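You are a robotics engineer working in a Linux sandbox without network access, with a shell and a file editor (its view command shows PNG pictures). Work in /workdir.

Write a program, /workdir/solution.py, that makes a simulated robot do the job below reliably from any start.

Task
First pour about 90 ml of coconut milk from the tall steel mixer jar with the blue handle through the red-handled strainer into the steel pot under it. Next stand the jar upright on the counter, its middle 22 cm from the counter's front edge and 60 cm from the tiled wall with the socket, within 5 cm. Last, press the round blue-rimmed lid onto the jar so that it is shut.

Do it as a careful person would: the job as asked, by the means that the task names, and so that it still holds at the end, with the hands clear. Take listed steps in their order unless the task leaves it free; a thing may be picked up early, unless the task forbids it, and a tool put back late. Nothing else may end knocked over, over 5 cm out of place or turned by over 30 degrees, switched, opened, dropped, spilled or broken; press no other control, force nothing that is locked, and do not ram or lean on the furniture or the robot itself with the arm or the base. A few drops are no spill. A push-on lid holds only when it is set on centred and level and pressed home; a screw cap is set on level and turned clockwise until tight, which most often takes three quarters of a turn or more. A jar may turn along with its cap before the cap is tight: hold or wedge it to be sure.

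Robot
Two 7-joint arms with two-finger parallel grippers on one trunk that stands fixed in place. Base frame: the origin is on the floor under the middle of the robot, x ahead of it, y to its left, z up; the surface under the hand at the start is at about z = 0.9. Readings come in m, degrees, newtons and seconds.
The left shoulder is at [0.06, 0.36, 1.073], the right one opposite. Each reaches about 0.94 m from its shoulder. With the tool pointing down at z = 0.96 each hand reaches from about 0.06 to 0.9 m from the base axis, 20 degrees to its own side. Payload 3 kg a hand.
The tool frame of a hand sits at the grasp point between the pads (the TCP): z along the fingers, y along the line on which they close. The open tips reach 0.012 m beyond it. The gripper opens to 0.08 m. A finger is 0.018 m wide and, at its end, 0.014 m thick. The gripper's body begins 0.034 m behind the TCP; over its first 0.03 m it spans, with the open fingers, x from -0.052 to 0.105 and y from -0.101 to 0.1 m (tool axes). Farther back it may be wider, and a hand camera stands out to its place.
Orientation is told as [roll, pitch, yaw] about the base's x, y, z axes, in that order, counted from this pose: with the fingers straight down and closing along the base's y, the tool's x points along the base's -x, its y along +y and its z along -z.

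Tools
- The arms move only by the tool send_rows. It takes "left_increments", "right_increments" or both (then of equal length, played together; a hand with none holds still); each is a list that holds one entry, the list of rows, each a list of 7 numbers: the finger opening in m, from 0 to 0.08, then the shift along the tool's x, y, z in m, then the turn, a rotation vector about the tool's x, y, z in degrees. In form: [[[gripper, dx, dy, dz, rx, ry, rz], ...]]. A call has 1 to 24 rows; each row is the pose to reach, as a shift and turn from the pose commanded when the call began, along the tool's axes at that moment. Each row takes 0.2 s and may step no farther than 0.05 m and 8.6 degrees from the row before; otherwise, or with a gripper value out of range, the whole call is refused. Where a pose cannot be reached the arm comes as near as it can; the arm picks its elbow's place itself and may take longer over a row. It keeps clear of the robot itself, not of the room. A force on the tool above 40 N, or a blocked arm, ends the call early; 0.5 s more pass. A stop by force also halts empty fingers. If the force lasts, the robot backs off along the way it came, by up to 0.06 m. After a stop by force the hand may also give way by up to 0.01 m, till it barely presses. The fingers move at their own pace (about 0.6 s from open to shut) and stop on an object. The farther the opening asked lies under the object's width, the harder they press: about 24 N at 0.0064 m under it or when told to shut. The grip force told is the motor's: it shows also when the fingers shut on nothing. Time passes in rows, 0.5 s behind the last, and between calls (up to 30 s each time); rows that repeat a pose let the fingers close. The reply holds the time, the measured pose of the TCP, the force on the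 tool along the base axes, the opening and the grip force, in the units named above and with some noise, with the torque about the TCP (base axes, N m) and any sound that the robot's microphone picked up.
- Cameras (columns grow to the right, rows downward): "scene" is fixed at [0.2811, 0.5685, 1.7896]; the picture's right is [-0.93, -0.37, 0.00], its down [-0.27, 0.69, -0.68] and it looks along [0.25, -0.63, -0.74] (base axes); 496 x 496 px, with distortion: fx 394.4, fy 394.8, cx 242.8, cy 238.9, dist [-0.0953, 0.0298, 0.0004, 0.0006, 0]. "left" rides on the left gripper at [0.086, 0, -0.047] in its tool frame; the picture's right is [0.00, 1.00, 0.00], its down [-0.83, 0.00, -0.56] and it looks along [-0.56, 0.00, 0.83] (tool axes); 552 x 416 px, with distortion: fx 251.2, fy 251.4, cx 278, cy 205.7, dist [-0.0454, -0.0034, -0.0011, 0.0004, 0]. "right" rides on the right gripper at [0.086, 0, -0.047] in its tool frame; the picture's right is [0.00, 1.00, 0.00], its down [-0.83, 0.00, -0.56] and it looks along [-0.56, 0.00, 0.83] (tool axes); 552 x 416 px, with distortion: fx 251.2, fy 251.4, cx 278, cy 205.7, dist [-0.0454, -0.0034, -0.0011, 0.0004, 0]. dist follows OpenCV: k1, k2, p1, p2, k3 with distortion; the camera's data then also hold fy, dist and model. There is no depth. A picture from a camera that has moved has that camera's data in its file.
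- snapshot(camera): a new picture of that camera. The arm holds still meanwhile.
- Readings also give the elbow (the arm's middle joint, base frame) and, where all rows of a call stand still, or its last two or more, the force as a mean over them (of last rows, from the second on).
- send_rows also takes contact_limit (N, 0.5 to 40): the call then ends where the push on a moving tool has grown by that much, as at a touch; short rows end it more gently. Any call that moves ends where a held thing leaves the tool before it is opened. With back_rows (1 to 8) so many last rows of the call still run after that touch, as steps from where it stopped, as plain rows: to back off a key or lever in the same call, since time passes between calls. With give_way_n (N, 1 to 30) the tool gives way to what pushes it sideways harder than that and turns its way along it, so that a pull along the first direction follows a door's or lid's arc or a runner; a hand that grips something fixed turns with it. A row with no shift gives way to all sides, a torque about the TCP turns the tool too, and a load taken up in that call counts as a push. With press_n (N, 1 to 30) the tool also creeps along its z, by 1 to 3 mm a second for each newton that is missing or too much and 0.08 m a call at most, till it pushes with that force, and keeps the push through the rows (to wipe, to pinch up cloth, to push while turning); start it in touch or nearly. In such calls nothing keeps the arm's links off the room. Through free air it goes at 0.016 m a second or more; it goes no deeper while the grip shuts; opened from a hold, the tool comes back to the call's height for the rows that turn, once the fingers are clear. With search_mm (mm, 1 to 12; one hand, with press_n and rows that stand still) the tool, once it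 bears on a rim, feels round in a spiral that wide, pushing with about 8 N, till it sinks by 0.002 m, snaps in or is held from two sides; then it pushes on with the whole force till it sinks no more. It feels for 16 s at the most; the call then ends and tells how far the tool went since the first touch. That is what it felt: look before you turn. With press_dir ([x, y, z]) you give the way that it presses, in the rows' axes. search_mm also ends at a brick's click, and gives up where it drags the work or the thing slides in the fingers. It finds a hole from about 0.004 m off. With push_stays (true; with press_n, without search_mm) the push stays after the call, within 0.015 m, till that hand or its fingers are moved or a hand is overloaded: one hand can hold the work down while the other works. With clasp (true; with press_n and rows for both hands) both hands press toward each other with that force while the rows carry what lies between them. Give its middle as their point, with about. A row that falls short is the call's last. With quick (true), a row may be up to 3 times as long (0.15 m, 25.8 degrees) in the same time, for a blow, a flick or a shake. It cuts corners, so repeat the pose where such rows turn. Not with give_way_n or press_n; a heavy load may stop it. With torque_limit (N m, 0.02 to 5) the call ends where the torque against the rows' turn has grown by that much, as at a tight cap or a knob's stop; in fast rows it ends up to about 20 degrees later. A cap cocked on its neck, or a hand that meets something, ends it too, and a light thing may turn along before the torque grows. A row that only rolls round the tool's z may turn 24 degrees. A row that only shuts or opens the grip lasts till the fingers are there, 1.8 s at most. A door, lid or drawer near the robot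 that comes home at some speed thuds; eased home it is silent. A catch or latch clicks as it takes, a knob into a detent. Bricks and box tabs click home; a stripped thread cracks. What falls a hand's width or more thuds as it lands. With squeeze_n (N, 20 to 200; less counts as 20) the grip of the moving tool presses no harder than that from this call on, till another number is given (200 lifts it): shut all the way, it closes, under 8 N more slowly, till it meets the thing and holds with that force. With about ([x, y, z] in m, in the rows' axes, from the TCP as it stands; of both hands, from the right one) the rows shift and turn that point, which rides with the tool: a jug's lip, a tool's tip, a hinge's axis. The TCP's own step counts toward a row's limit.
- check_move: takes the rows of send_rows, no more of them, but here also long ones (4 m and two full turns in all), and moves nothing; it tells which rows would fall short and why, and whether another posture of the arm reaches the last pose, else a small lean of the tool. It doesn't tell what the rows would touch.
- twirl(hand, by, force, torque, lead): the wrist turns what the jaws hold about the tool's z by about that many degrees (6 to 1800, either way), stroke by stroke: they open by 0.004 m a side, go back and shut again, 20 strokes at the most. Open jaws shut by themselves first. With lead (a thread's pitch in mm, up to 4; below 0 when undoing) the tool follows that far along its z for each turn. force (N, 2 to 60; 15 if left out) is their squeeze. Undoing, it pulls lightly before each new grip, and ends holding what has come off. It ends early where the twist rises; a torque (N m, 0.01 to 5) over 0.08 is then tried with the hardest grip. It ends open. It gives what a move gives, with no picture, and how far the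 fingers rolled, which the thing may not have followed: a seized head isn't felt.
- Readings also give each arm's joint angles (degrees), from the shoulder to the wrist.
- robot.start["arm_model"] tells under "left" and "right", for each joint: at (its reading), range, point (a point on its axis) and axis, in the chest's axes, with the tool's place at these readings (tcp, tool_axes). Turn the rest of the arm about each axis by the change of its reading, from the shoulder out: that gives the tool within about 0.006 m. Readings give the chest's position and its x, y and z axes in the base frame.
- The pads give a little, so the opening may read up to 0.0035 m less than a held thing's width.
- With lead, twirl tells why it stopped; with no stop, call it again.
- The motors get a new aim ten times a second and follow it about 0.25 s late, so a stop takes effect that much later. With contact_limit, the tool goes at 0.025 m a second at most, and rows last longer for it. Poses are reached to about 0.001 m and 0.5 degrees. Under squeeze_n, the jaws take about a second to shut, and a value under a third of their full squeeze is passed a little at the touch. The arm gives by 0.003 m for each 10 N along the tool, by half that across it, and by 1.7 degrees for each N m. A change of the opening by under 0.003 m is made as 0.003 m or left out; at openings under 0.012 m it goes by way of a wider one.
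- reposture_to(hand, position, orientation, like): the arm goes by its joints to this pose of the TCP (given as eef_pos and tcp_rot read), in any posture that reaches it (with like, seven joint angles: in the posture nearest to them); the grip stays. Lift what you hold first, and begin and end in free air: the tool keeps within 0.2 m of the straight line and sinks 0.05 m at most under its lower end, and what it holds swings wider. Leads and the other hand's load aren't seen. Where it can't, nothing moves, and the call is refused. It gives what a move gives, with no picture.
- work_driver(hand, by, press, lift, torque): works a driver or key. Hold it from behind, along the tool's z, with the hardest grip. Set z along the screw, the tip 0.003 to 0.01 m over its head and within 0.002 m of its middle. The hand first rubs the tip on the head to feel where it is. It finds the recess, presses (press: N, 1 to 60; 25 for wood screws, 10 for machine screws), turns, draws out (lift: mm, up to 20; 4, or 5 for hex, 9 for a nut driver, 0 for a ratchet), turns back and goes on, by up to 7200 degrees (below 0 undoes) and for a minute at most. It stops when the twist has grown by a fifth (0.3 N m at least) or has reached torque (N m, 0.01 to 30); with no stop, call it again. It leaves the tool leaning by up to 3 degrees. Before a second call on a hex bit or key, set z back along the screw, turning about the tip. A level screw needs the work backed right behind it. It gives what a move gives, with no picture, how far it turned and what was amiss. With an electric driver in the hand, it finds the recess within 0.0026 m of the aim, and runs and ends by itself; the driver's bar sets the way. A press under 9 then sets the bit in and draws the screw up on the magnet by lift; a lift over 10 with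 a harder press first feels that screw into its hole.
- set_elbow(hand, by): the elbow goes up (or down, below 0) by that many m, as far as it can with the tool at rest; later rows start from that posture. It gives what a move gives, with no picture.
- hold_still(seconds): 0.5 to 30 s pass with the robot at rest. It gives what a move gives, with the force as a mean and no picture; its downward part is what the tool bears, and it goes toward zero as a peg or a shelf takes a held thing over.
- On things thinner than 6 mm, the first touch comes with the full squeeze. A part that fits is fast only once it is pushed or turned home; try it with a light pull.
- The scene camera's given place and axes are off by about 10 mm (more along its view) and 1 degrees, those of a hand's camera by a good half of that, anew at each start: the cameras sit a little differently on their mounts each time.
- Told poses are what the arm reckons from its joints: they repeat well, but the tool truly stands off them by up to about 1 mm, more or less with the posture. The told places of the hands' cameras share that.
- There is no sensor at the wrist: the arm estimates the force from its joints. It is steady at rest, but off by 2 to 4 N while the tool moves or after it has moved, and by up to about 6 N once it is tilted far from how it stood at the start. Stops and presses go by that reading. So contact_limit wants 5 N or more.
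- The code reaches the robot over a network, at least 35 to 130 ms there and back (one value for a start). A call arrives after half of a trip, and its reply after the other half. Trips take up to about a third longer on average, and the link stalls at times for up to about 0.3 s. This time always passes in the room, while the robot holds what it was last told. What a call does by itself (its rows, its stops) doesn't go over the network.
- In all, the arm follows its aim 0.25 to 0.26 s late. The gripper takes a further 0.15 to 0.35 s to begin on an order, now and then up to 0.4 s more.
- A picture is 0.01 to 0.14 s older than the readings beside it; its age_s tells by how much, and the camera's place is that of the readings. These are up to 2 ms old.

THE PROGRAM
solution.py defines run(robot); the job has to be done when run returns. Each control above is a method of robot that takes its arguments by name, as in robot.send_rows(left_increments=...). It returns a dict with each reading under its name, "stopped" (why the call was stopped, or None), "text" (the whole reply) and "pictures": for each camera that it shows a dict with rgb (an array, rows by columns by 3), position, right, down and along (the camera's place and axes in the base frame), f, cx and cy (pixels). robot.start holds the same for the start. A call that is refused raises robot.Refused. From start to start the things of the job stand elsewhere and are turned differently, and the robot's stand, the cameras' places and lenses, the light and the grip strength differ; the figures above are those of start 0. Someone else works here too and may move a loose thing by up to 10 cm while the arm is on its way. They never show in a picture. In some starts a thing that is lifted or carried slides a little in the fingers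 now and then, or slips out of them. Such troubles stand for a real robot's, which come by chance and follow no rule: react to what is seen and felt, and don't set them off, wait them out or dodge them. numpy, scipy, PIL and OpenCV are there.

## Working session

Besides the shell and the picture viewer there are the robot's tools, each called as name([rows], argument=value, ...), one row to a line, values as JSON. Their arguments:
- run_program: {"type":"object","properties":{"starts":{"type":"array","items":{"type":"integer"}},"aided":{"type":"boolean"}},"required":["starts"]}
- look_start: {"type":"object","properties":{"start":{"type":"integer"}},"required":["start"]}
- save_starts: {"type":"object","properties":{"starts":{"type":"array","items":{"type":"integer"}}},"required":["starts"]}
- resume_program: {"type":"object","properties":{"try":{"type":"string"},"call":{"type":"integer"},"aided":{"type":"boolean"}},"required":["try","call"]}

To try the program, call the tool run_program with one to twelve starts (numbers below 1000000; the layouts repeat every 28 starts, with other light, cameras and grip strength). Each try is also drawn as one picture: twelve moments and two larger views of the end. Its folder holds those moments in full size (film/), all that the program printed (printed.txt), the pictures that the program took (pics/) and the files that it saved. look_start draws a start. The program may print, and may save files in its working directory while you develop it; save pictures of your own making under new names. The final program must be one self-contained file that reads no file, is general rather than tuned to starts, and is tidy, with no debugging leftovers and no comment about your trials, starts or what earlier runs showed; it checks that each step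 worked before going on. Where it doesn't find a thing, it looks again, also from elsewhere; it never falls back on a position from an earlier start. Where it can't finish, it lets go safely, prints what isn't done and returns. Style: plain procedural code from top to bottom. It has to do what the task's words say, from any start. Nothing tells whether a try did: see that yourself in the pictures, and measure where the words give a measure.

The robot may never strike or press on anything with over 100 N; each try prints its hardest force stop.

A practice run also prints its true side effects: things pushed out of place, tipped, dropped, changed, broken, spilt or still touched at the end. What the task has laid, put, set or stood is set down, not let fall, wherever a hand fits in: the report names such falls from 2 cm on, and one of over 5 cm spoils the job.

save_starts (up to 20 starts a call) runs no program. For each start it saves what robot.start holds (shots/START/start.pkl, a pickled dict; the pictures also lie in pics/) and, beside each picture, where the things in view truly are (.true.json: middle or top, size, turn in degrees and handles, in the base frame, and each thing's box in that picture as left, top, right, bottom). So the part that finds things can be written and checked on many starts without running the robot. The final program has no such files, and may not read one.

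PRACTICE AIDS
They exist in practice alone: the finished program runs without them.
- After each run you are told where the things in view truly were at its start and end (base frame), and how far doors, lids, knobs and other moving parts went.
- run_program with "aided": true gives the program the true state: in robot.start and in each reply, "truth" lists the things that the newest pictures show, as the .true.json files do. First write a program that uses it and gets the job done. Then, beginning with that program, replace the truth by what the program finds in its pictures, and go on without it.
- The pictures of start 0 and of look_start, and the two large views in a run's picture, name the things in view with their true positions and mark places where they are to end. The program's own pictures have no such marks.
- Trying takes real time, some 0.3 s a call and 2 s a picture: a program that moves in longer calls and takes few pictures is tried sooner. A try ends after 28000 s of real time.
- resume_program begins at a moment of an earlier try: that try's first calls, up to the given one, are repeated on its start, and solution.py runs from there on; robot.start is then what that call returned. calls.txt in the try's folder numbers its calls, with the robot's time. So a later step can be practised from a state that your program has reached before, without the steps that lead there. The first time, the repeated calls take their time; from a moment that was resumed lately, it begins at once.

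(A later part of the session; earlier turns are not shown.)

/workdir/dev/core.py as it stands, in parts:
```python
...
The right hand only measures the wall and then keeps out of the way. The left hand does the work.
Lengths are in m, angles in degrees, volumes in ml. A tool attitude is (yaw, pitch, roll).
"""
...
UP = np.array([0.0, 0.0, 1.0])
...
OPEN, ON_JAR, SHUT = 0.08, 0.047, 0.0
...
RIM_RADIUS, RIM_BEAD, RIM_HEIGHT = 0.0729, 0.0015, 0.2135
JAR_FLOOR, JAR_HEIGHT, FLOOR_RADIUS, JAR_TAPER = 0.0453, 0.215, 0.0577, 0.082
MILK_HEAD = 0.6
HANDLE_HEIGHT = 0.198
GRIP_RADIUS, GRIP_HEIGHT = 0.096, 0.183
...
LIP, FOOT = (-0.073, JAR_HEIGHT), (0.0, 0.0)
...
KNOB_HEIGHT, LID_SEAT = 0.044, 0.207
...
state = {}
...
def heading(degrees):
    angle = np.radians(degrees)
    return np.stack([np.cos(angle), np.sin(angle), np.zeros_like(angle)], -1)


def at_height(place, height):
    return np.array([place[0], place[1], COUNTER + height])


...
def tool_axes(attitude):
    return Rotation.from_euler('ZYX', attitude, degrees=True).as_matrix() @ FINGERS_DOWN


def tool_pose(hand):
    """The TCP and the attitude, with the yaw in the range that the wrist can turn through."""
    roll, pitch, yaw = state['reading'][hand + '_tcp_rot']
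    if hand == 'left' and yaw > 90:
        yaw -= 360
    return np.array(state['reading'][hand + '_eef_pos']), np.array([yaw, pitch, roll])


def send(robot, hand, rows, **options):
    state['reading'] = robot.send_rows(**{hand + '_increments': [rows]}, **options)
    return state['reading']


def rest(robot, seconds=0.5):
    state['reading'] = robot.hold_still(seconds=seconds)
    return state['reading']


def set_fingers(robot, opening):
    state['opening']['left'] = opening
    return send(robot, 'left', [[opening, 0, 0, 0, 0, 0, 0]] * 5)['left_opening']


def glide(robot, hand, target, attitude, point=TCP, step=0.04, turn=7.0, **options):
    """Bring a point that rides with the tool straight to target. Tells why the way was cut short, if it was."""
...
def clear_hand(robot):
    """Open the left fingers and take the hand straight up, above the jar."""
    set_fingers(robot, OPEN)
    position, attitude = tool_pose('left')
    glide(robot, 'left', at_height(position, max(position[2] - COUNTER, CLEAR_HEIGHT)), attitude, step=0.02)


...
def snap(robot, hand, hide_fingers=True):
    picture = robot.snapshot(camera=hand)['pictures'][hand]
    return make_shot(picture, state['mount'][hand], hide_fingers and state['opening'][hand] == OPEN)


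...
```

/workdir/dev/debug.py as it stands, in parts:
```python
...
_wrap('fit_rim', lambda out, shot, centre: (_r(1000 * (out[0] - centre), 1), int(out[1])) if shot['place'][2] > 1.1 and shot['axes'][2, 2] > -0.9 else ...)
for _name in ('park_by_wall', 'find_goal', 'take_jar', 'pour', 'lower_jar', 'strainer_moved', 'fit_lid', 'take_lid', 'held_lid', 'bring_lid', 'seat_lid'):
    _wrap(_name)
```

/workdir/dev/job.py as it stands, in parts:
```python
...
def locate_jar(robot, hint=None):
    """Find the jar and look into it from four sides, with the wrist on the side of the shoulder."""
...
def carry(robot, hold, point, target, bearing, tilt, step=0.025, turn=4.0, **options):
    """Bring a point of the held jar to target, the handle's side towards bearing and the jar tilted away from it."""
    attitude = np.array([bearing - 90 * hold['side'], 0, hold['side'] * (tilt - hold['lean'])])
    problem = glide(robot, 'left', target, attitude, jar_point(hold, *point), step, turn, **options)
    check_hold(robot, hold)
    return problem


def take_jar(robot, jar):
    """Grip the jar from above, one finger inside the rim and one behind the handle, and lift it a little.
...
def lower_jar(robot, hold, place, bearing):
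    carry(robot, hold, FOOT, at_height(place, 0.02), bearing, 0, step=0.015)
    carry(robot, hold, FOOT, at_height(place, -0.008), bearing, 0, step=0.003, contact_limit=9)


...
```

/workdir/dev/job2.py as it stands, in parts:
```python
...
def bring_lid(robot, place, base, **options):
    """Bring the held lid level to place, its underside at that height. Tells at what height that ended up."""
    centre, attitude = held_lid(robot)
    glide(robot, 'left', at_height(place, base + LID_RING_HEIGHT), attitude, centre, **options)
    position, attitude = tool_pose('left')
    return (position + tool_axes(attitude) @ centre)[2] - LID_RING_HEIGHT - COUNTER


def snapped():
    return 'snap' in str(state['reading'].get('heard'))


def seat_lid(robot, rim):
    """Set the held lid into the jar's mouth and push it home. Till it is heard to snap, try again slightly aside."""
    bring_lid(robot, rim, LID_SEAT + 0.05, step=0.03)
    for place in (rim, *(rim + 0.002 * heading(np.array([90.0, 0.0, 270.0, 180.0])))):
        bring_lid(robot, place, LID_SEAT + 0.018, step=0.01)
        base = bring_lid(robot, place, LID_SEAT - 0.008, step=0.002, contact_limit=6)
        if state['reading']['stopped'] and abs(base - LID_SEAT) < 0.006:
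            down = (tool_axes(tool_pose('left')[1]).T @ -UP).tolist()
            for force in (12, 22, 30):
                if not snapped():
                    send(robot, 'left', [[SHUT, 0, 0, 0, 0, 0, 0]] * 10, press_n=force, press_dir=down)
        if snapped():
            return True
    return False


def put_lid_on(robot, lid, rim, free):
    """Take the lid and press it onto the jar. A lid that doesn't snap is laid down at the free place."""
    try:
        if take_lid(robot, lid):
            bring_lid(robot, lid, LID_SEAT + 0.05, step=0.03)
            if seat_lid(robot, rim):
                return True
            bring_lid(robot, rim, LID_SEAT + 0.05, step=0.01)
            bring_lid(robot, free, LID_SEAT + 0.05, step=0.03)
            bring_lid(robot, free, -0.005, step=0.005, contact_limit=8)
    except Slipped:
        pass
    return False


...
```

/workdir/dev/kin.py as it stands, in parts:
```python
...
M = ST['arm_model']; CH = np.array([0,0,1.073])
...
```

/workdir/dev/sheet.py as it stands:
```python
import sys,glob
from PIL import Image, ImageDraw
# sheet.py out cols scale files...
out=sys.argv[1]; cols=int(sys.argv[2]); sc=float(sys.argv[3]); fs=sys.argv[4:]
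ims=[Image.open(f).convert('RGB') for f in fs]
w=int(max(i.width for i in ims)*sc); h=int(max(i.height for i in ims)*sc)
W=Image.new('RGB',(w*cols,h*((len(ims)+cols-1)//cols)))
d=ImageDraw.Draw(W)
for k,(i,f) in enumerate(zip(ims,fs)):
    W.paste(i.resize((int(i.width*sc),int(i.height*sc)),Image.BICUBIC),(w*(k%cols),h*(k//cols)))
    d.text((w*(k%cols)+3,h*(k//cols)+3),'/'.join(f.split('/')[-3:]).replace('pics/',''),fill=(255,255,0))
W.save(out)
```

View /workdir/runs/024_start9014/film.png

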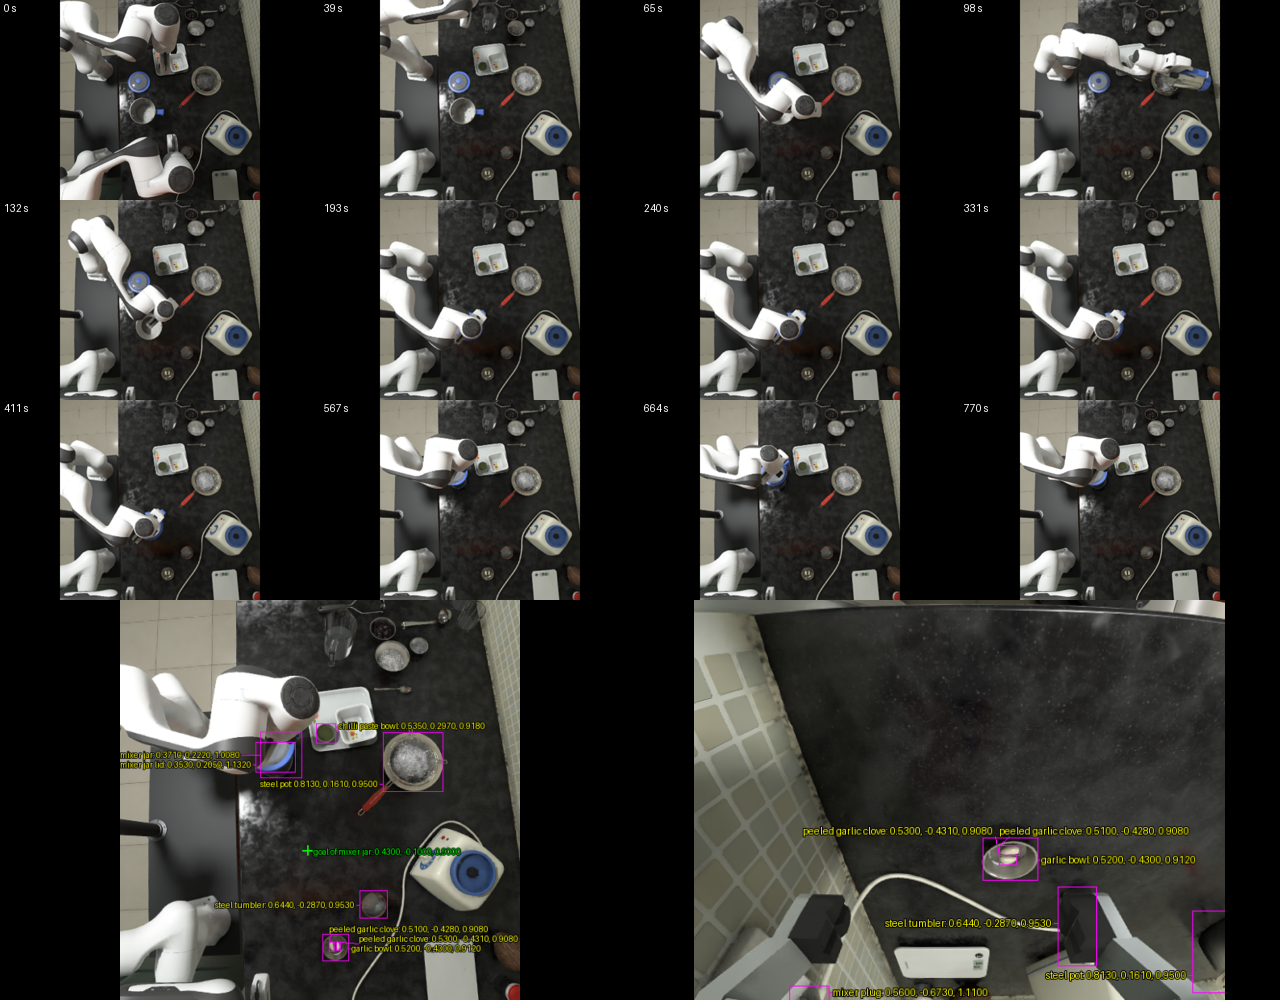

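View /workdir/runs/024_start8012/film.png

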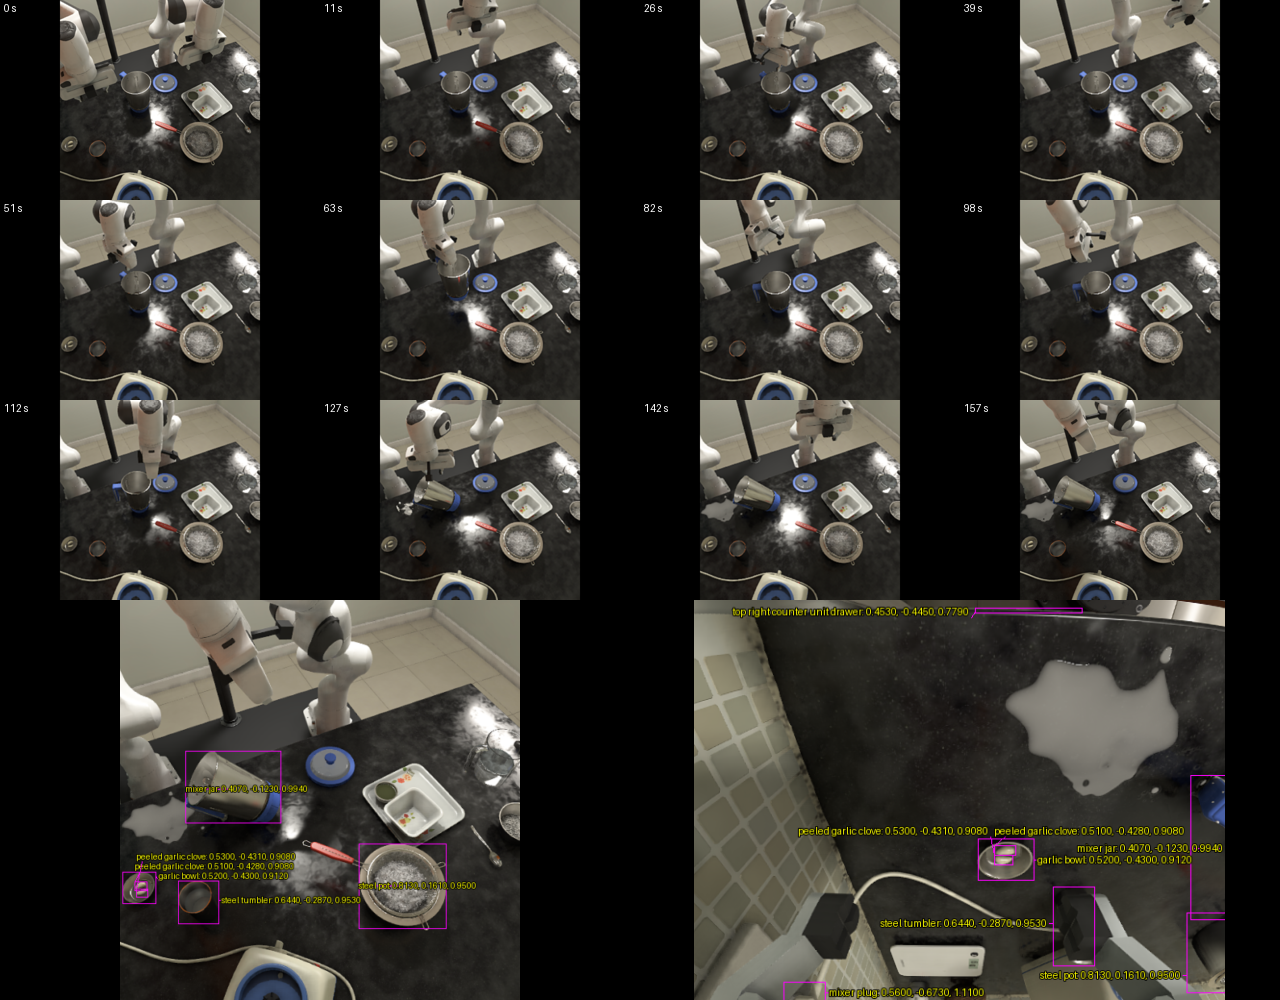

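```bash
cd /workdir; cp solution.py dev/old/solution_024.py; grep -n "hold_still\|snapshot\|send_rows" runs/024_start7008/calls.txt | sed -n 130,160p | cut -d: -f2 | tr '\n' ';'; cat > dev/x2.py <<'EOF'


def run(robot):
    state.update(reading=robot.start, opening={'left': SHUT, 'right': OPEN}, mount={'left': np.zeros(6), 'right': np.zeros(6)})
    def show(tag):
        r = state['reading']
        print(tag, r['t'], r['left_eef_pos'][2], r['left_opening'], r['left_contact_force'], r.get('heard'), (r['stopped'] or '')[:30])
    rest(robot); show('free')
    position, attitude = tool_pose('left')
    glide(robot, 'left', position - 0.026 * UP, attitude, step=0.002, contact_limit=6); show('touch')
    for force in (12, 22, 30):
        r = send(robot, 'left', [[SHUT, 0, 0, 0, 0, 0, 0]] * 10, press_n=force, press_dir=[0, 0, 1]); show(force)
    print(r['text'][-500:])
    rest(robot); show('rest')
    for k in range(6):
        p, a = tool_pose('left')
        glide(robot, 'left', p + 0.003 * UP, a, step=0.002); rest(robot); show('up')
    p, a = tool_pose('left')
    glide(robot, 'left', p - 0.03 * UP, a, step=0.002, contact_limit=9); show('down'); rest(robot); show('rest')
EOF
cat dev/core.py dev/job.py dev/job2.py dev/x2.py > solution.py
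```

```text
130 169.5 s hold_still;131 169.6 s snapshot;132 172.0 s send_rows;133 174.7 s send_rows;134 176.5 s send_rows;135 177.5 s hold_still;136 177.5 s snapshot;137 179.9 s send_rows;138 180.9 s hold_still;139 180.9 s snapshot;140 183.9 s send_rows;141 184.9 s hold_still;142 185.0 s snapshot;143 186.4 s send_rows;144 187.4 s hold_still;145 187.5 s snapshot;146 190.6 s send_rows;147 193.1 s send_rows;148 195.7 s send_rows;149 198.2 s send_rows;150 199.3 s hold_still;151 199.3 s snapshot;152 200.5 s send_rows;153 201.6 s hold_still;154 201.6 s snapshot;155 203.5 s send_rows;156 206.0 s send_rows;157 208.6 s send_rows;158 211.1 s send_rows;159 212.2 s hold_still;160 212.2 s snapshot;
```

resume_program(try="024_start9014", call=144)

```text
start 9014: the program ran to its end; ended at 217 s after 20 calls; force stops 0; side effects: jar/cap is still touched; picture: runs/025_start9014/film.png
truly, at the start (base frame, m): mixer jar middle [0.419, -0.025, 1.008], turned -6.0 degrees; steel pot middle [0.813, 0.161, 0.95], turned -90.0 degrees; black granite counter top [0.7, 0.1, 0.9], turned -90.0 degrees; steel tumbler middle [0.644, -0.287, 0.953], turned -90.0 degrees; peeled garlic clove middle [0.51, -0.428, 0.908]; garlic bowl middle [0.52, -0.43, 0.912], turned -90.0 degrees; peeled garlic clove middle [0.53, -0.431, 0.908]; mixer speed dial middle [0.824, -0.156, 0.989], turned to -0.0 degrees (shut 0.0, open 105.0); chilli paste bowl middle [0.535, 0.297, 0.918], turned -90.0 degrees; strainer middle [0.747, 0.106, 0.976], turned -139.0 degrees
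truly, at the end (base frame, m): mixer jar middle [0.443, -0.095, 1.008], turned 40.0 degrees; steel pot middle [0.813, 0.161, 0.95], turned -90.0 degrees; black granite counter top [0.7, 0.1, 0.9], turned -90.0 degrees; mixer jar lid middle [0.425, -0.111, 1.132], turned -90.0 degrees; mixer plug middle [0.56, -0.673, 1.11], turned 180.0 degrees; peeled garlic clove middle [0.51, -0.428, 0.908]; garlic bowl middle [0.52, -0.43, 0.912], turned -90.0 degrees; peeled garlic clove middle [0.53, -0.431, 0.908]; steel tumbler middle [0.644, -0.287, 0.953], turned -90.0 degrees; mixer speed dial middle [0.824, -0.156, 0.989], turned to -0.0 degrees (shut 0.0, open 105.0)
truly, parts that move: mixer speed dial turns from 0 (shut) to 105 (open) degrees: -0 at the start, -0 to -0 on the way, -0 at the end; mixer reset button slides from 0 (shut) to 3 (open) mm: -0 at the start, -0 to -0 on the way, -0 at the end; mixer coupler turns from 0 (shut) to 360 (open) degrees: -0 at the start, -0 to -0 on the way, -0 at the end
free 189.9 1.1702 0.0344 [0.6, 0.9, -1.9] None 
touch 192.9 1.1529 0.0344 [-2.2, 0.7, 0.2] None stopped in row 12 (left hand):
12 195.4 1.1526 0.0344 [-3.6, 3.5, 11.7] None 
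22 198.0 1.1514 0.0344 [-5.0, 3.9, 23.0] snap 
30 200.6 1.1501 0.0344 [-5.4, 5.2, 29.1] None 
195, -0.5058, 1.1308]
right_tcp_rot: [0.0, -0.1, 0.1]
right_contact_force: [0.3, 0.1, 1.8]
right_mean force: [0.05, 0.34, 1.8]
right_wrist_torque: [-0.09, 0.22, 0.0]
right_opening: 0.08
right_finger_force: 0.0
right_joint angles: [-6.1, -51.3, -17.9, 151.2, -14.1, 79.0, -14.8]
right_elbow: [-0.1389, -0.3641, 1.3321]
left joints allow a turn about the tool's z of: [210.0, -150.0]
chest position: [-0.0007, 0.0002, 1.073]
chest axes: [[1.0, 0.0, 0.0006], [0.0, 1.0, -0.0003], [-0.0006, 0.0003, 1.0]]
rest 201.6 1.1501 0.0344 [-5.4, 5.0, 28.7] None 
up 203.6 1.15 0.0344 [-4.8, 4.3, 21.7] None 
up 205.6 1.15 0.0344 [-3.8, 3.9, 15.0] None 
up 207.6 1.15 0.0344 [-3.2, 2.5, 8.4] None 
up 209.6 1.15 0.0341 [-1.5, 2.5, 1.9] None 
up 211.7 1.15 0.0341 [-1.4, 0.9, -6.1] None 
up 213.7 1.1529 0.0341 [-0.4, -0.2, -8.1] None 
down 215.4 1.1501 0.0341 [-2.0, -0.8, -0.9] None stopped in row 6 (left hand): 
rest 216.5 1.15 0.0341 [-2.1, -1.8, -0.6] None
```

```bash
cd /workdir; cat > dev/x2.py <<'EOF'


def run(robot):
    state.update(reading=robot.start, opening={'left': SHUT, 'right': OPEN}, mount={'left': np.zeros(6), 'right': np.zeros(6)})
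    rest(robot)
    position, attitude = tool_pose('left')
    def cycle(n):
        out = []
        for k in range(n):
            side = 0.002 * heading(90.0 * k)
            glide(robot, 'left', position - 0.026 * UP + side, attitude, step=0.002, contact_limit=6)
            glide(robot, 'left', position - 0.008 * UP + side, attitude, step=0.004)
            out.append(rest(robot)['left_contact_force'][2])
        print(out, state['reading']['left_mean force'], state['reading']['left_wrist_torque'])
    cycle(6)
    snap(robot, 'left')
    glide(robot, 'left', position - 0.026 * UP, attitude, step=0.002, contact_limit=6)
    snap(robot, 'left')
    for force in (12, 22, 30):
        r = send(robot, 'left', [[SHUT, 0, 0, 0, 0, 0, 0]] * 10, press_n=force, press_dir=[0, 0, 1]); print(force, r.get('heard'), r['left_eef_pos'][2])
    snap(robot, 'left')
    glide(robot, 'left', position - 0.008 * UP, attitude, step=0.004); print(rest(robot)['left_contact_force'][2], tool_pose('left')[0][2])
    snap(robot, 'left')
    cycle(6)
    glide(robot, 'left', position - 0.026 * UP, attitude, step=0.002, contact_limit=6)
    clear_hand(robot)
EOF
cat dev/core.py dev/job.py dev/job2.py dev/x2.py > solution.py
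```

```text
(no output)
```

resume_program(try="024_start9014", call=144)

```text
start 9014: the program ran to its end; ended at 260 s after 50 calls; force stops 0; side effects: none; picture: runs/026_start9014/film.png
truly, at the start (base frame, m): mixer jar middle [0.419, -0.025, 1.008], turned -6.0 degrees; steel pot middle [0.813, 0.161, 0.95], turned -90.0 degrees; black granite counter top [0.7, 0.1, 0.9], turned -90.0 degrees; steel tumbler middle [0.644, -0.287, 0.953], turned -90.0 degrees; peeled garlic clove middle [0.51, -0.428, 0.908]; garlic bowl middle [0.52, -0.43, 0.912], turned -90.0 degrees; peeled garlic clove middle [0.53, -0.431, 0.908]; mixer speed dial middle [0.824, -0.156, 0.989], turned to -0.0 degrees (shut 0.0, open 105.0); chilli paste bowl middle [0.535, 0.297, 0.918], turned -90.0 degrees; strainer middle [0.747, 0.106, 0.976], turned -139.0 degrees
truly, at the end (base frame, m): mixer jar middle [0.443, -0.096, 1.008], turned 40.0 degrees; steel pot middle [0.813, 0.161, 0.95], turned -90.0 degrees; black granite counter top [0.7, 0.1, 0.9], turned -90.0 degrees; mixer jar lid middle [0.424, -0.112, 1.132], turned -90.0 degrees; mixer plug middle [0.56, -0.673, 1.11], turned 180.0 degrees; peeled garlic clove middle [0.51, -0.428, 0.908]; garlic bowl middle [0.52, -0.43, 0.912], turned -90.0 degrees; peeled garlic clove middle [0.53, -0.431, 0.908]; steel tumbler middle [0.644, -0.287, 0.953], turned -90.0 degrees
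truly, parts that move: mixer speed dial turns from 0 (shut) to 105 (open) degrees: -0 at the start, -0 to -0 on the way, -0 at the end; socket switch turns from -8 (shut) to 8 (open) degrees: 8 at the start, 8 to 8 on the way, 8 at the end
[-2.0, -1.4, -1.5, -0.6, -0.8, -2.3] [-0.51, 0.17, -2.26] [0.15, -0.2, -0.07]
12 None 1.1522
22 snap 1.1516
30 None 1.15
3.4 1.1502
[-9.5, -6.8, -8.2, -7.9, -8.2, -7.3] [-0.94, 1.15, -7.34] [-0.06, -0.13, -0.21]
```

```bash
cd /workdir; python - <<'EOF'
p='dev/job2.py'; s=open(p).read()
a=s.index('def seat_lid(robot, rim):'); b=s.index('def put_lid_on(')
s=s[:a]+'''def lifted_load(robot, place):
    """The weight that hangs on the hand once the lid has been drawn up just clear of the jar's mouth."""
    for base in (0.013, 0.018):
        bring_lid(robot, place, LID_SEAT + base, step=0.005)
    return -rest(robot)['left_contact_force'][2]


def touch_down(robot, place):
    """Lower the held lid till it bears. True if that is at the height of its seat."""
    base = bring_lid(robot, place, LID_SEAT - 0.008, step=0.002, contact_limit=6)
    return bool(state['reading']['stopped']) and abs(base - LID_SEAT) < 0.006


def seat_lid(robot, rim):
    """Set the held lid into the jar's mouth and push it home, if need be again from slightly aside.

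    It is home when it is heard to snap, or when the jar comes up with it at a light pull."""
    bring_lid(robot, rim, LID_SEAT + 0.05, step=0.03)
    loose = state.setdefault('loose lid', lifted_load(robot, rim))
    for place in (rim, *(rim + 0.002 * heading(np.array([90.0, 0.0, 270.0, 180.0])))):
        bring_lid(robot, place, LID_SEAT + 0.018)
        if touch_down(robot, place):
            down = (tool_axes(tool_pose('left')[1]).T @ -UP).tolist()
            for force in (12, 22, 30):
                if not snapped():
                    send(robot, 'left', [[SHUT, 0, 0, 0, 0, 0, 0]] * 10, press_n=force, press_dir=down)
        if snapped():
            return True
        if lifted_load(robot, place) > loose + JAR_WEIGHT / 2:
            touch_down(robot, place)
            return True
    return False


'''+s[b:]
s=s.replace("A lid that doesn't snap is laid down at the free place.","A lid that stays loose is laid down at the free place.")
open(p,'w').write(s)
p='dev/core.py'; s=open(p).read()
s=s.replace("MILK_HEAD = 0.6\n","JAR_WEIGHT, MILK_HEAD = 6.5, 0.6\n").replace("Lengths are in m, angles in degrees, volumes in ml.","Lengths are in m, angles in degrees, volumes in ml, forces in N.")
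open(p,'w').write(s)
p='dev/debug.py'; s=open(p).read()
s=s.replace("'seat_lid'):","'seat_lid', 'lifted_load'):")
open(p,'w').write(s)
EOF
cat > dev/x3.py <<'EOF'


GRIP = 0.047
def run(robot):
    state.update(reading=robot.start, opening={'left': OPEN, 'right': OPEN}, mount={'left': np.zeros(6), 'right': np.zeros(6)})
    def show(tag):
        r = state['reading']
        print(tag, r['t'], r['left_eef_pos'], r['left_opening'], r['left_finger_force'], r['left_contact_force'], r.get('heard'), (r['stopped'] or '')[:50])
    rest(robot)
    p, a = tool_pose('left')
    set_fingers(robot, GRIP); show('shut')
    glide(robot, 'left', p + 0.03 * UP, a, step=0.005); show('3 cm')
    snap(robot, 'left')
    glide(robot, 'left', p + 0.12 * UP, a, step=0.025); show('12 cm')
    for k in range(3):
        robot.snapshot(camera='scene'); snap(robot, 'left')
    rest(robot, 2)
EOF
cat dev/core.py dev/job.py dev/job2.py dev/x3.py > solution.py
```

```text
(no output)
```

resume_program(try="024_start8012", call=90)

```text
start 8012: the program ran to its end; ended at 130 s after 12 calls; force stops 0; side effects: jar tipped; spilled 126 ml or g; something was spilt; picture: runs/027_start8012/film.png
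truly, at the start (base frame, m): mixer jar middle [0.423, -0.017, 1.008], turned -158.0 degrees; steel pot middle [0.813, 0.161, 0.95], turned -90.0 degrees; black granite counter top [0.7, 0.1, 0.9], turned -90.0 degrees; steel tumbler middle [0.644, -0.287, 0.953], turned -90.0 degrees; square bowl middle [0.641, 0.317, 0.932], turned -79.0 degrees; chilli paste bowl middle [0.535, 0.297, 0.918], turned -90.0 degrees; strainer middle [0.747, 0.106, 0.976], turned -139.0 degrees; square plate middle [0.596, 0.356, 0.908], turned -85.0 degrees; coconut pulp middle [0.811, 0.16, 0.967]; jar safety pin middle [0.892, -0.17, 1.079], slid to -0.0 (shut 0.0, open 0.004); mixer speed dial middle [0.824, -0.156, 0.989], turned to -0.0 degrees (shut 0.0, open 105.0); mixer jar lid middle [0.36, 0.2, 0.925], turned -90.0 degrees; mixer coupler middle [0.928, -0.202, 1.084], turned to -0.0 degrees (shut 0.0, open 360.0); peeled garlic clove middle [0.51, -0.428, 0.908]; garlic bowl middle [0.52, -0.43, 0.912], turned -90.0 degrees; peeled garlic clove middle [0.53, -0.431, 0.908]
truly, at the end (base frame, m): mixer jar middle [0.517, -0.167, 0.955], turned -147.0 degrees; steel pot middle [0.813, 0.161, 0.95], turned -90.0 degrees; black granite counter top [0.7, 0.1, 0.9], turned -90.0 degrees; mixer plug middle [0.56, -0.673, 1.11], turned 180.0 degrees; peeled garlic clove middle [0.51, -0.428, 0.908]; garlic bowl middle [0.52, -0.43, 0.912], turned -90.0 degrees; peeled garlic clove middle [0.53, -0.431, 0.908]; top right counter unit drawer middle [0.453, -0.445, 0.779], slid to 0.0 (shut 0.0, open 0.475); steel tumbler middle [0.644, -0.287, 0.953], turned -90.0 degrees; mixer jar lid middle [0.36, 0.2, 0.925], turned -90.0 degrees
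truly, parts that move: jar safety pin slides from 0 (shut) to 4 (open) mm: -0 at the start, -0 to -0 on the way, -0 at the end; mixer speed dial turns from 0 (shut) to 105 (open) degrees: -0 at the start, -0 to -0 on the way, -0 at the end; mixer coupler turns from 0 (shut) to 360 (open) degrees: -0 at the start, -0 to -0 on the way, -0 at the end; top right counter unit drawer slides from 0 (shut) to 475 (open) mm: 0 at the start, 0 to 0 on the way, 0 at the end
shut 123.1 [0.4141, -0.0983, 1.0828] 0.0578 34.0 [-0.4, 2.2, 0.4] None 
3 cm 125.8 [0.414, -0.0989, 1.1124] 0.0573 34.2 [-1.0, 0.9, -7.3] None 
12 cm 127.2 [0.4128, -0.0978, 1.2038] 0.0467 0.0 [-0.4, -0.1, 1.5] None stopped in row 4 (left hand): the held thing left
```

```bash
cd /workdir; ls runs/027_start8012/pics/*.png | tail -9; python dev/sheet.py /tmp/a.png 4 0.65 $(ls runs/027_start8012/pics/*.png | tail -7) 
```

```text
runs/027_start8012/pics/113_left.png
runs/027_start8012/pics/116_scene.png
runs/027_start8012/pics/117_left.png
runs/027_start8012/pics/118_scene.png
runs/027_start8012/pics/119_left.png
runs/027_start8012/pics/120_scene.png
runs/027_start8012/pics/121_left.png
```

View /tmp/a.png

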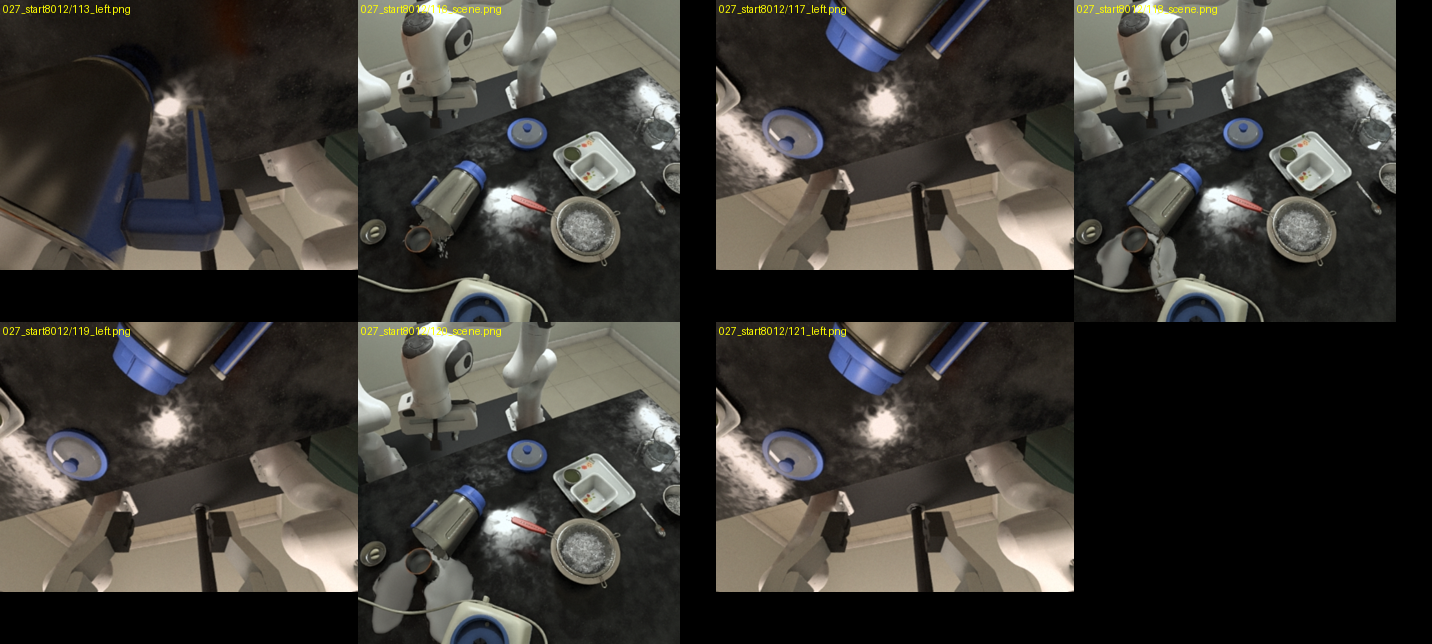

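```bash
cd /workdir; sed -i 's/^GRIP = .*/GRIP = 0.056/; s/for k in range(3):/for k in range(1):/' dev/x3.py; cat dev/core.py dev/job.py dev/job2.py dev/x3.py > solution.py
```

```text
(no output)
```

resume_program(try="024_start8012", call=90)

```text
start 8012: the program ran to its end; ended at 129 s after 8 calls; force stops 0; side effects: jar is still touched; picture: runs/028_start8012/film.png
truly, at the start (base frame, m): mixer jar middle [0.423, -0.017, 1.008], turned -158.0 degrees; steel pot middle [0.813, 0.161, 0.95], turned -90.0 degrees; black granite counter top [0.7, 0.1, 0.9], turned -90.0 degrees; steel tumbler middle [0.644, -0.287, 0.953], turned -90.0 degrees; square bowl middle [0.641, 0.317, 0.932], turned -79.0 degrees; chilli paste bowl middle [0.535, 0.297, 0.918], turned -90.0 degrees; strainer middle [0.747, 0.106, 0.976], turned -139.0 degrees; square plate middle [0.596, 0.356, 0.908], turned -85.0 degrees; coconut pulp middle [0.811, 0.16, 0.967]; jar safety pin middle [0.892, -0.17, 1.079], slid to -0.0 (shut 0.0, open 0.004); mixer speed dial middle [0.824, -0.156, 0.989], turned to -0.0 degrees (shut 0.0, open 105.0); mixer jar lid middle [0.36, 0.2, 0.925], turned -90.0 degrees; mixer coupler middle [0.928, -0.202, 1.084], turned to -0.0 degrees (shut 0.0, open 360.0); peeled garlic clove middle [0.51, -0.428, 0.908]; garlic bowl middle [0.52, -0.43, 0.912], turned -90.0 degrees; peeled garlic clove middle [0.53, -0.431, 0.908]
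truly, at the end (base frame, m): mixer jar middle [0.435, -0.043, 1.114], turned -110.0 degrees; steel pot middle [0.813, 0.161, 0.95], turned -90.0 degrees; black granite counter top [0.7, 0.1, 0.9], turned -90.0 degrees; mixer plug middle [0.56, -0.673, 1.11], turned 180.0 degrees; peeled garlic clove middle [0.51, -0.428, 0.908]; garlic bowl middle [0.52, -0.43, 0.912], turned -90.0 degrees; peeled garlic clove middle [0.53, -0.431, 0.908]; top right counter unit drawer middle [0.453, -0.445, 0.779], slid to 0.0 (shut 0.0, open 0.475); steel tumbler middle [0.644, -0.287, 0.953], turned -90.0 degrees; mixer jar lid middle [0.36, 0.2, 0.925], turned -90.0 degrees
truly, parts that move: jar safety pin slides from 0 (shut) to 4 (open) mm: -0 at the start, -0 to -0 on the way, -0 at the end; mixer speed dial turns from 0 (shut) to 105 (open) degrees: -0 at the start, -0 to -0 on the way, -0 at the end; mixer coupler turns from 0 (shut) to 360 (open) degrees: -0 at the start, -0 to -0 on the way, -0 at the end; top right counter unit drawer slides from 0 (shut) to 475 (open) mm: 0 at the start, 0 to 0 on the way, 0 at the end
shut 122.9 [0.4142, -0.098, 1.0829] 0.0579 19.7 [-0.4, 1.8, 1.4] None 
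3 cm 124.7 [0.4143, -0.0993, 1.1124] 0.0573 20.8 [-1.0, 0.5, -6.7] None 
12 cm 126.3 [0.4141, -0.0999, 1.2031] 0.0573 20.6 [0.2, 0.2, -6.9] None
```

```bash
cd /workdir; cat > dev/x3.py <<'EOF'


GRIPS = [0.056] * 10
def run(robot):
    global ON_JAR
    state.update(reading=robot.start, opening={'left': OPEN, 'right': OPEN}, mount={'left': np.zeros(6), 'right': np.zeros(6)})
    rest(robot)
    position, attitude = tool_pose('left')
    shot, back = snap(robot, 'left', False), tool_axes(attitude).T
    state['camera on tool'] = {'place': back @ (shot['place'] - position), 'axes': back @ shot['axes']}
    hint = at_height(position - GRIP_RADIUS * heading(attitude[0] + 90), RIM_HEIGHT)
    clear_hand(robot)
    jar = locate_jar(robot, hint)
    for ON_JAR in GRIPS:
        line = 'grip %.3f t %.0f' % (ON_JAR, state['reading']['t'])
        try:
            hold = take_jar(robot, jar)
            if hold:
                line += ' F %.0f z %.1f lean %.1f' % (state['reading']['left_finger_force'], 1000 * hold['stripe'][1], hold['lean'])
                carry(robot, hold, FOOT, at_height(jar['rim'], 0.12), hold['bearing'], 0)
                line += ' | z %.1f lean %.1f' % (1000 * hold['stripe'][1], hold['lean'])
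                lower_jar(robot, hold, hint, -80)
                line += ' | z %.1f' % (1000 * hold['stripe'][1])
        except Slipped:
            line += ' OUT ' + str(state['reading']['stopped'])[:18]
        print(line)
        clear_hand(robot)
        try:
            jar = locate_jar(robot, jar['rim'])
        except Trouble:
            return
EOF
cat dev/core.py dev/job.py dev/job2.py dev/x3.py > solution.py
```

```text
(no output)
```

resume_program(try="024_start8012", call=90)

```text
start 8012: the program crashed; ended at 342 s after 170 calls; force stops 0; side effects: none; picture: runs/029_start8012/film.png
truly, at the start (base frame, m): mixer jar middle [0.423, -0.017, 1.008], turned -158.0 degrees; steel pot middle [0.813, 0.161, 0.95], turned -90.0 degrees; black granite counter top [0.7, 0.1, 0.9], turned -90.0 degrees; steel tumbler middle [0.644, -0.287, 0.953], turned -90.0 degrees; square bowl middle [0.641, 0.317, 0.932], turned -79.0 degrees; chilli paste bowl middle [0.535, 0.297, 0.918], turned -90.0 degrees; strainer middle [0.747, 0.106, 0.976], turned -139.0 degrees; square plate middle [0.596, 0.356, 0.908], turned -85.0 degrees; coconut pulp middle [0.811, 0.16, 0.967]; jar safety pin middle [0.892, -0.17, 1.079], slid to -0.0 (shut 0.0, open 0.004); mixer speed dial middle [0.824, -0.156, 0.989], turned to -0.0 degrees (shut 0.0, open 105.0); mixer jar lid middle [0.36, 0.2, 0.925], turned -90.0 degrees; mixer coupler middle [0.928, -0.202, 1.084], turned to -0.0 degrees (shut 0.0, open 360.0); peeled garlic clove middle [0.51, -0.428, 0.908]; garlic bowl middle [0.52, -0.43, 0.912], turned -90.0 degrees; peeled garlic clove middle [0.53, -0.431, 0.908]
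truly, at the end (base frame, m): mixer jar middle [0.452, -0.032, 1.008], turned -81.0 degrees; steel pot middle [0.813, 0.161, 0.95], turned -90.0 degrees; black granite counter top [0.7, 0.1, 0.9], turned -90.0 degrees; mixer plug middle [0.56, -0.673, 1.11], turned 180.0 degrees; peeled garlic clove middle [0.51, -0.428, 0.908]; garlic bowl middle [0.52, -0.43, 0.912], turned -90.0 degrees; peeled garlic clove middle [0.53, -0.431, 0.908]; steel tumbler middle [0.644, -0.287, 0.953], turned -90.0 degrees; top right counter unit drawer middle [0.453, -0.445, 0.779], slid to 0.0 (shut 0.0, open 0.475); mixer speed dial middle [0.824, -0.156, 0.989], turned to -0.0 degrees (shut 0.0, open 105.0); mixer jar lid middle [0.36, 0.2, 0.925], turned -90.0 degrees; strainer middle [0.747, 0.106, 0.976], turned -139.0 degrees; jar safety pin middle [0.892, -0.17, 1.079], slid to -0.0 (shut 0.0, open 0.004)
truly, parts that move: jar safety pin slides from 0 (shut) to 4 (open) mm: -0 at the start, -0 to -0 on the way, -0 at the end; mixer speed dial turns from 0 (shut) to 105 (open) degrees: -0 at the start, -0 to -0 on the way, -0 at the end; mixer coupler turns from 0 (shut) to 360 (open) degrees: -0 at the start, -0 to -0 on the way, -0 at the end; top right counter unit drawer slides from 0 (shut) to 475 (open) mm: 0 at the start, 0 to 0 on the way, 0 at the end
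grip 0.056 t 146 F 22 z -0.5 lean 7.0 | z -0.5 lean 7.1 | z -0.5
grip 0.056 t 194 F 21 z -1.5 lean 4.9 | z -1.5 lean 5.5 | z -1.5
grip 0.056 t 240 F 20 z -1.5 lean 4.8 | z -1.5 lean 5.4 | z -1.5
grip 0.056 t 287 F 21 z -1.5 lean 5.0 | z -1.5 lean 5.5 | z -1.5
Traceback (most recent call last):
  File "solution.py", line 832, in run
    hold = take_jar(robot, jar)
  File "solution.py", line 488, in take_jar
    move(robot, 'left', grip + 0.05 * UP, attitude, step=0.02)
    ~~~~^^^^^^^^^^^^^^^^^^^^^^^^^^^^^^^^^^^^^^^^^^^^^^^^^^^^^^
  File "solution.py", line 128, in move
    raise Trouble(problem)
<run_path>.Trouble: the pose is out of reach
```

```bash
cd /workdir; tail -8 runs/029_start8012/calls.txt; ls runs/029_start8012/pics/*_left.json | tail -2; cat $(ls runs/029_start8012/pics/*_left.json | tail -1) | cut -c1-500; cat dev/kin.py; cat > dev/x4.py <<'EOF'


def run(robot):
    r = robot.hold_still(seconds=0.5)
    print(r['left_eef_pos'], r['left_tcp_rot'], r['left_joint angles'], r['left_elbow'], r["left joints allow a turn about the tool's z of"])
EOF
cat dev/core.py dev/x4.py > solution.py; grep -h "out of reach" runs/02[0-3]*/log.txt | cut -c1-250 | head -20
```

```text
253 334.1 s hold_still
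254 334.1 s snapshot
255 336.2 s send_rows
256 337.4 s send_rows
257 340.1 s send_rows
258 341.1 s hold_still
259 341.2 s snapshot
260 342.0 s send_rows
runs/029_start8012/pics/291_left.json
runs/029_start8012/pics/296_left.json
{"position": [0.549, -0.0838, 1.2301], "right": [0.1628, -0.9866, 0.0093], "down": [-0.8218, -0.1303, 0.5547], "along": [-0.5461, -0.0979, -0.832], "f": 251.2, "cx": 278.0, "cy": 205.7, "fy": 251.4, "dist": [-0.0454, -0.0034, -0.0011, 0.0004, 0], "model": "radial", "age_s": 0.022}
import numpy as np, pickle
from scipy.spatial.transform import Rotation as Rot
from scipy.optimize import least_squares
ST = pickle.load(open('/workdir/shots/0/start.pkl','rb'))
M = ST['arm_model']; CH = np.array([0,0,1.073])
def rot(a, t):
    K = np.array([[0,-a[2],a[1]],[a[2],0,-a[0]],[-a[1],a[0],0]])
    return np.eye(3)+np.sin(t)*K+(1-np.cos(t))*K@K
def fk(hand,q):
    m=M[hand]; R=np.eye(3); t=np.zeros(3); pts=[]; axs=[]
    for a,p,at,qi in zip(m['axis'],m['point'],m['at'],q):
        a=np.array(a)/np.linalg.norm(a); p=np.array(p)
        pts.append(R@p+t+CH); axs.append(R@a)
        Q=rot(a,np.radians(qi-at)); t=R@(p-Q@p)+t; R=R@Q
    return R@np.array(m['tcp'])+t+CH, R@np.array(m['tool_axes']).T, np.array(pts), np.array(axs)
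def ik(hand,p,R,q0,it=60,margin=3,pull=None):
    lo,hi=np.array(M[hand]['range']).T; lo=lo+margin; hi=hi-margin
    q=np.array(q0,float)
    for i in range(it):
        pp,RR,pts,axs=fk(hand,q)
        e=np.r_[p-pp,0.3*Rot.from_matrix(R@RR.T).as_rotvec()]
        if np.linalg.norm(e)<2e-4: break
        J=np.r_[np.cross(axs,pp-pts).T,0.3*axs.T]
        free=np.ones(7)
        for _ in range(2):
            Jf=J*free
            dq=np.degrees(Jf.T@np.linalg.solve(Jf@Jf.T+2e-4*np.eye(6),e))
            free=free*~(((q<=lo)&(dq<0))|((q>=hi)&(dq>0)))
        dq*=min(1,15/np.abs(dq).max())
        q=np.clip(q+dq,lo,hi)
    return q,np.linalg.norm(e)
if __name__=='__main__':
    print(fk('right',[21.3, 17.9, 16.6, 67.0, 18.1, 122.2, 44.7])[:2])
    print(fk('right',[3.9, -11.2, -2.9, 101.8, 1.3, 120.2, 0.5]))
```

resume_program(try="029_start8012", call=260)

```text
start 8012: the program crashed; ended at 344 s after 1 calls; force stops 0; side effects: none; picture: runs/030_start8012/film.png
truly, at the start (base frame, m): mixer jar middle [0.423, -0.017, 1.008], turned -158.0 degrees; steel pot middle [0.813, 0.161, 0.95], turned -90.0 degrees; black granite counter top [0.7, 0.1, 0.9], turned -90.0 degrees; steel tumbler middle [0.644, -0.287, 0.953], turned -90.0 degrees; square bowl middle [0.641, 0.317, 0.932], turned -79.0 degrees; chilli paste bowl middle [0.535, 0.297, 0.918], turned -90.0 degrees; strainer middle [0.747, 0.106, 0.976], turned -139.0 degrees; square plate middle [0.596, 0.356, 0.908], turned -85.0 degrees; coconut pulp middle [0.811, 0.16, 0.967]; jar safety pin middle [0.892, -0.17, 1.079], slid to -0.0 (shut 0.0, open 0.004); mixer speed dial middle [0.824, -0.156, 0.989], turned to -0.0 degrees (shut 0.0, open 105.0); mixer jar lid middle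 [0.36, 0.2, 0.925], turned -90.0 degrees; mixer coupler middle [0.928, -0.202, 1.084], turned to -0.0 degrees (shut 0.0, open 360.0); peeled garlic clove middle [0.51, -0.428, 0.908]; garlic bowl middle [0.52, -0.43, 0.912], turned -90.0 degrees; peeled garlic clove middle [0.53, -0.431, 0.908]
truly, at the end (base frame, m): mixer jar middle [0.452, -0.042, 1.008], turned -81.0 degrees; steel pot middle [0.813, 0.161, 0.95], turned -90.0 degrees; black granite counter top [0.7, 0.1, 0.9], turned -90.0 degrees; mixer plug middle [0.56, -0.673, 1.11], turned 180.0 degrees; peeled garlic clove middle [0.51, -0.428, 0.908]; garlic bowl middle [0.52, -0.43, 0.912], turned -90.0 degrees; peeled garlic clove middle [0.53, -0.431, 0.908]; steel tumbler middle [0.644, -0.287, 0.953], turned -90.0 degrees; top right counter unit drawer middle [0.453, -0.445, 0.779], slid to 0.0 (shut 0.0, open 0.475); mixer jar lid middle [0.36, 0.2, 0.925], turned -90.0 degrees; mixer speed dial middle [0.824, -0.156, 0.989], turned to -0.0 degrees (shut 0.0, open 105.0); strainer middle [0.747, 0.106, 0.976], turned -139.0 degrees; jar safety pin middle [0.892, -0.17, 1.079], slid to -0.0 (shut 0.0, open 0.004)
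truly, parts that move: jar safety pin slides from 0 (shut) to 4 (open) mm: -0 at the start, -0 to -0 on the way, -0 at the end; mixer speed dial turns from 0 (shut) to 105 (open) degrees: -0 at the start, -0 to -0 on the way, -0 at the end; mixer coupler turns from 0 (shut) to 360 (open) degrees: -0 at the start, -0 to -0 on the way, -0 at the end; top right counter unit drawer slides from 0 (shut) to 475 (open) mm: 0 at the start, 0 to 0 on the way, 0 at the end
Traceback (most recent call last):
  File "solution.py", line 301, in run
    print(r['left_eef_pos'], r['left_tcp_rot'], r['left_joint angles'], r['left_elbow'], r["left joints allow a turn about the tool's z of"])
                                                                                         ~^^^^^^^^^^^^^^^^^^^^^^^^^^^^^^^^^^^^^^^^^^^^^^^^^^
KeyError: "left joints allow a turn about the tool's z of"
```

```bash
cd /workdir/dev; python -c "
from kin import *
print(M['left']['range'])"
```

```text
[[-164.0, 164.0], [-99.0, 99.0], [-164.0, 164.0], [6.0, 174.0], [-164.0, 164.0], [-33.0, 179.0], [-209.0, 119.0]]
```

```bash
cd /workdir; cat > dev/x4.py <<'EOF'


def run(robot):
    r = robot.start
    print([l for l in r['text'].split('\n') if not l.startswith(('right', 'chest'))])
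EOF
cat dev/core.py dev/x4.py > solution.py; for n in 291 296; do cat runs/029_start8012/pics/${n}_left.json | cut -c1-150; echo; done
```

```text
{"position": [0.4985, 0.0193, 1.2342], "right": [-0.8014, -0.5981, -0.0021], "down": [-0.5887, 0.7882, 0.1792], "along": [-0.1054, 0.1449, -0.9838], "

{"position": [0.549, -0.0838, 1.2301], "right": [0.1628, -0.9866, 0.0093], "down": [-0.8218, -0.1303, 0.5547], "along": [-0.5461, -0.0979, -0.832], "f
```

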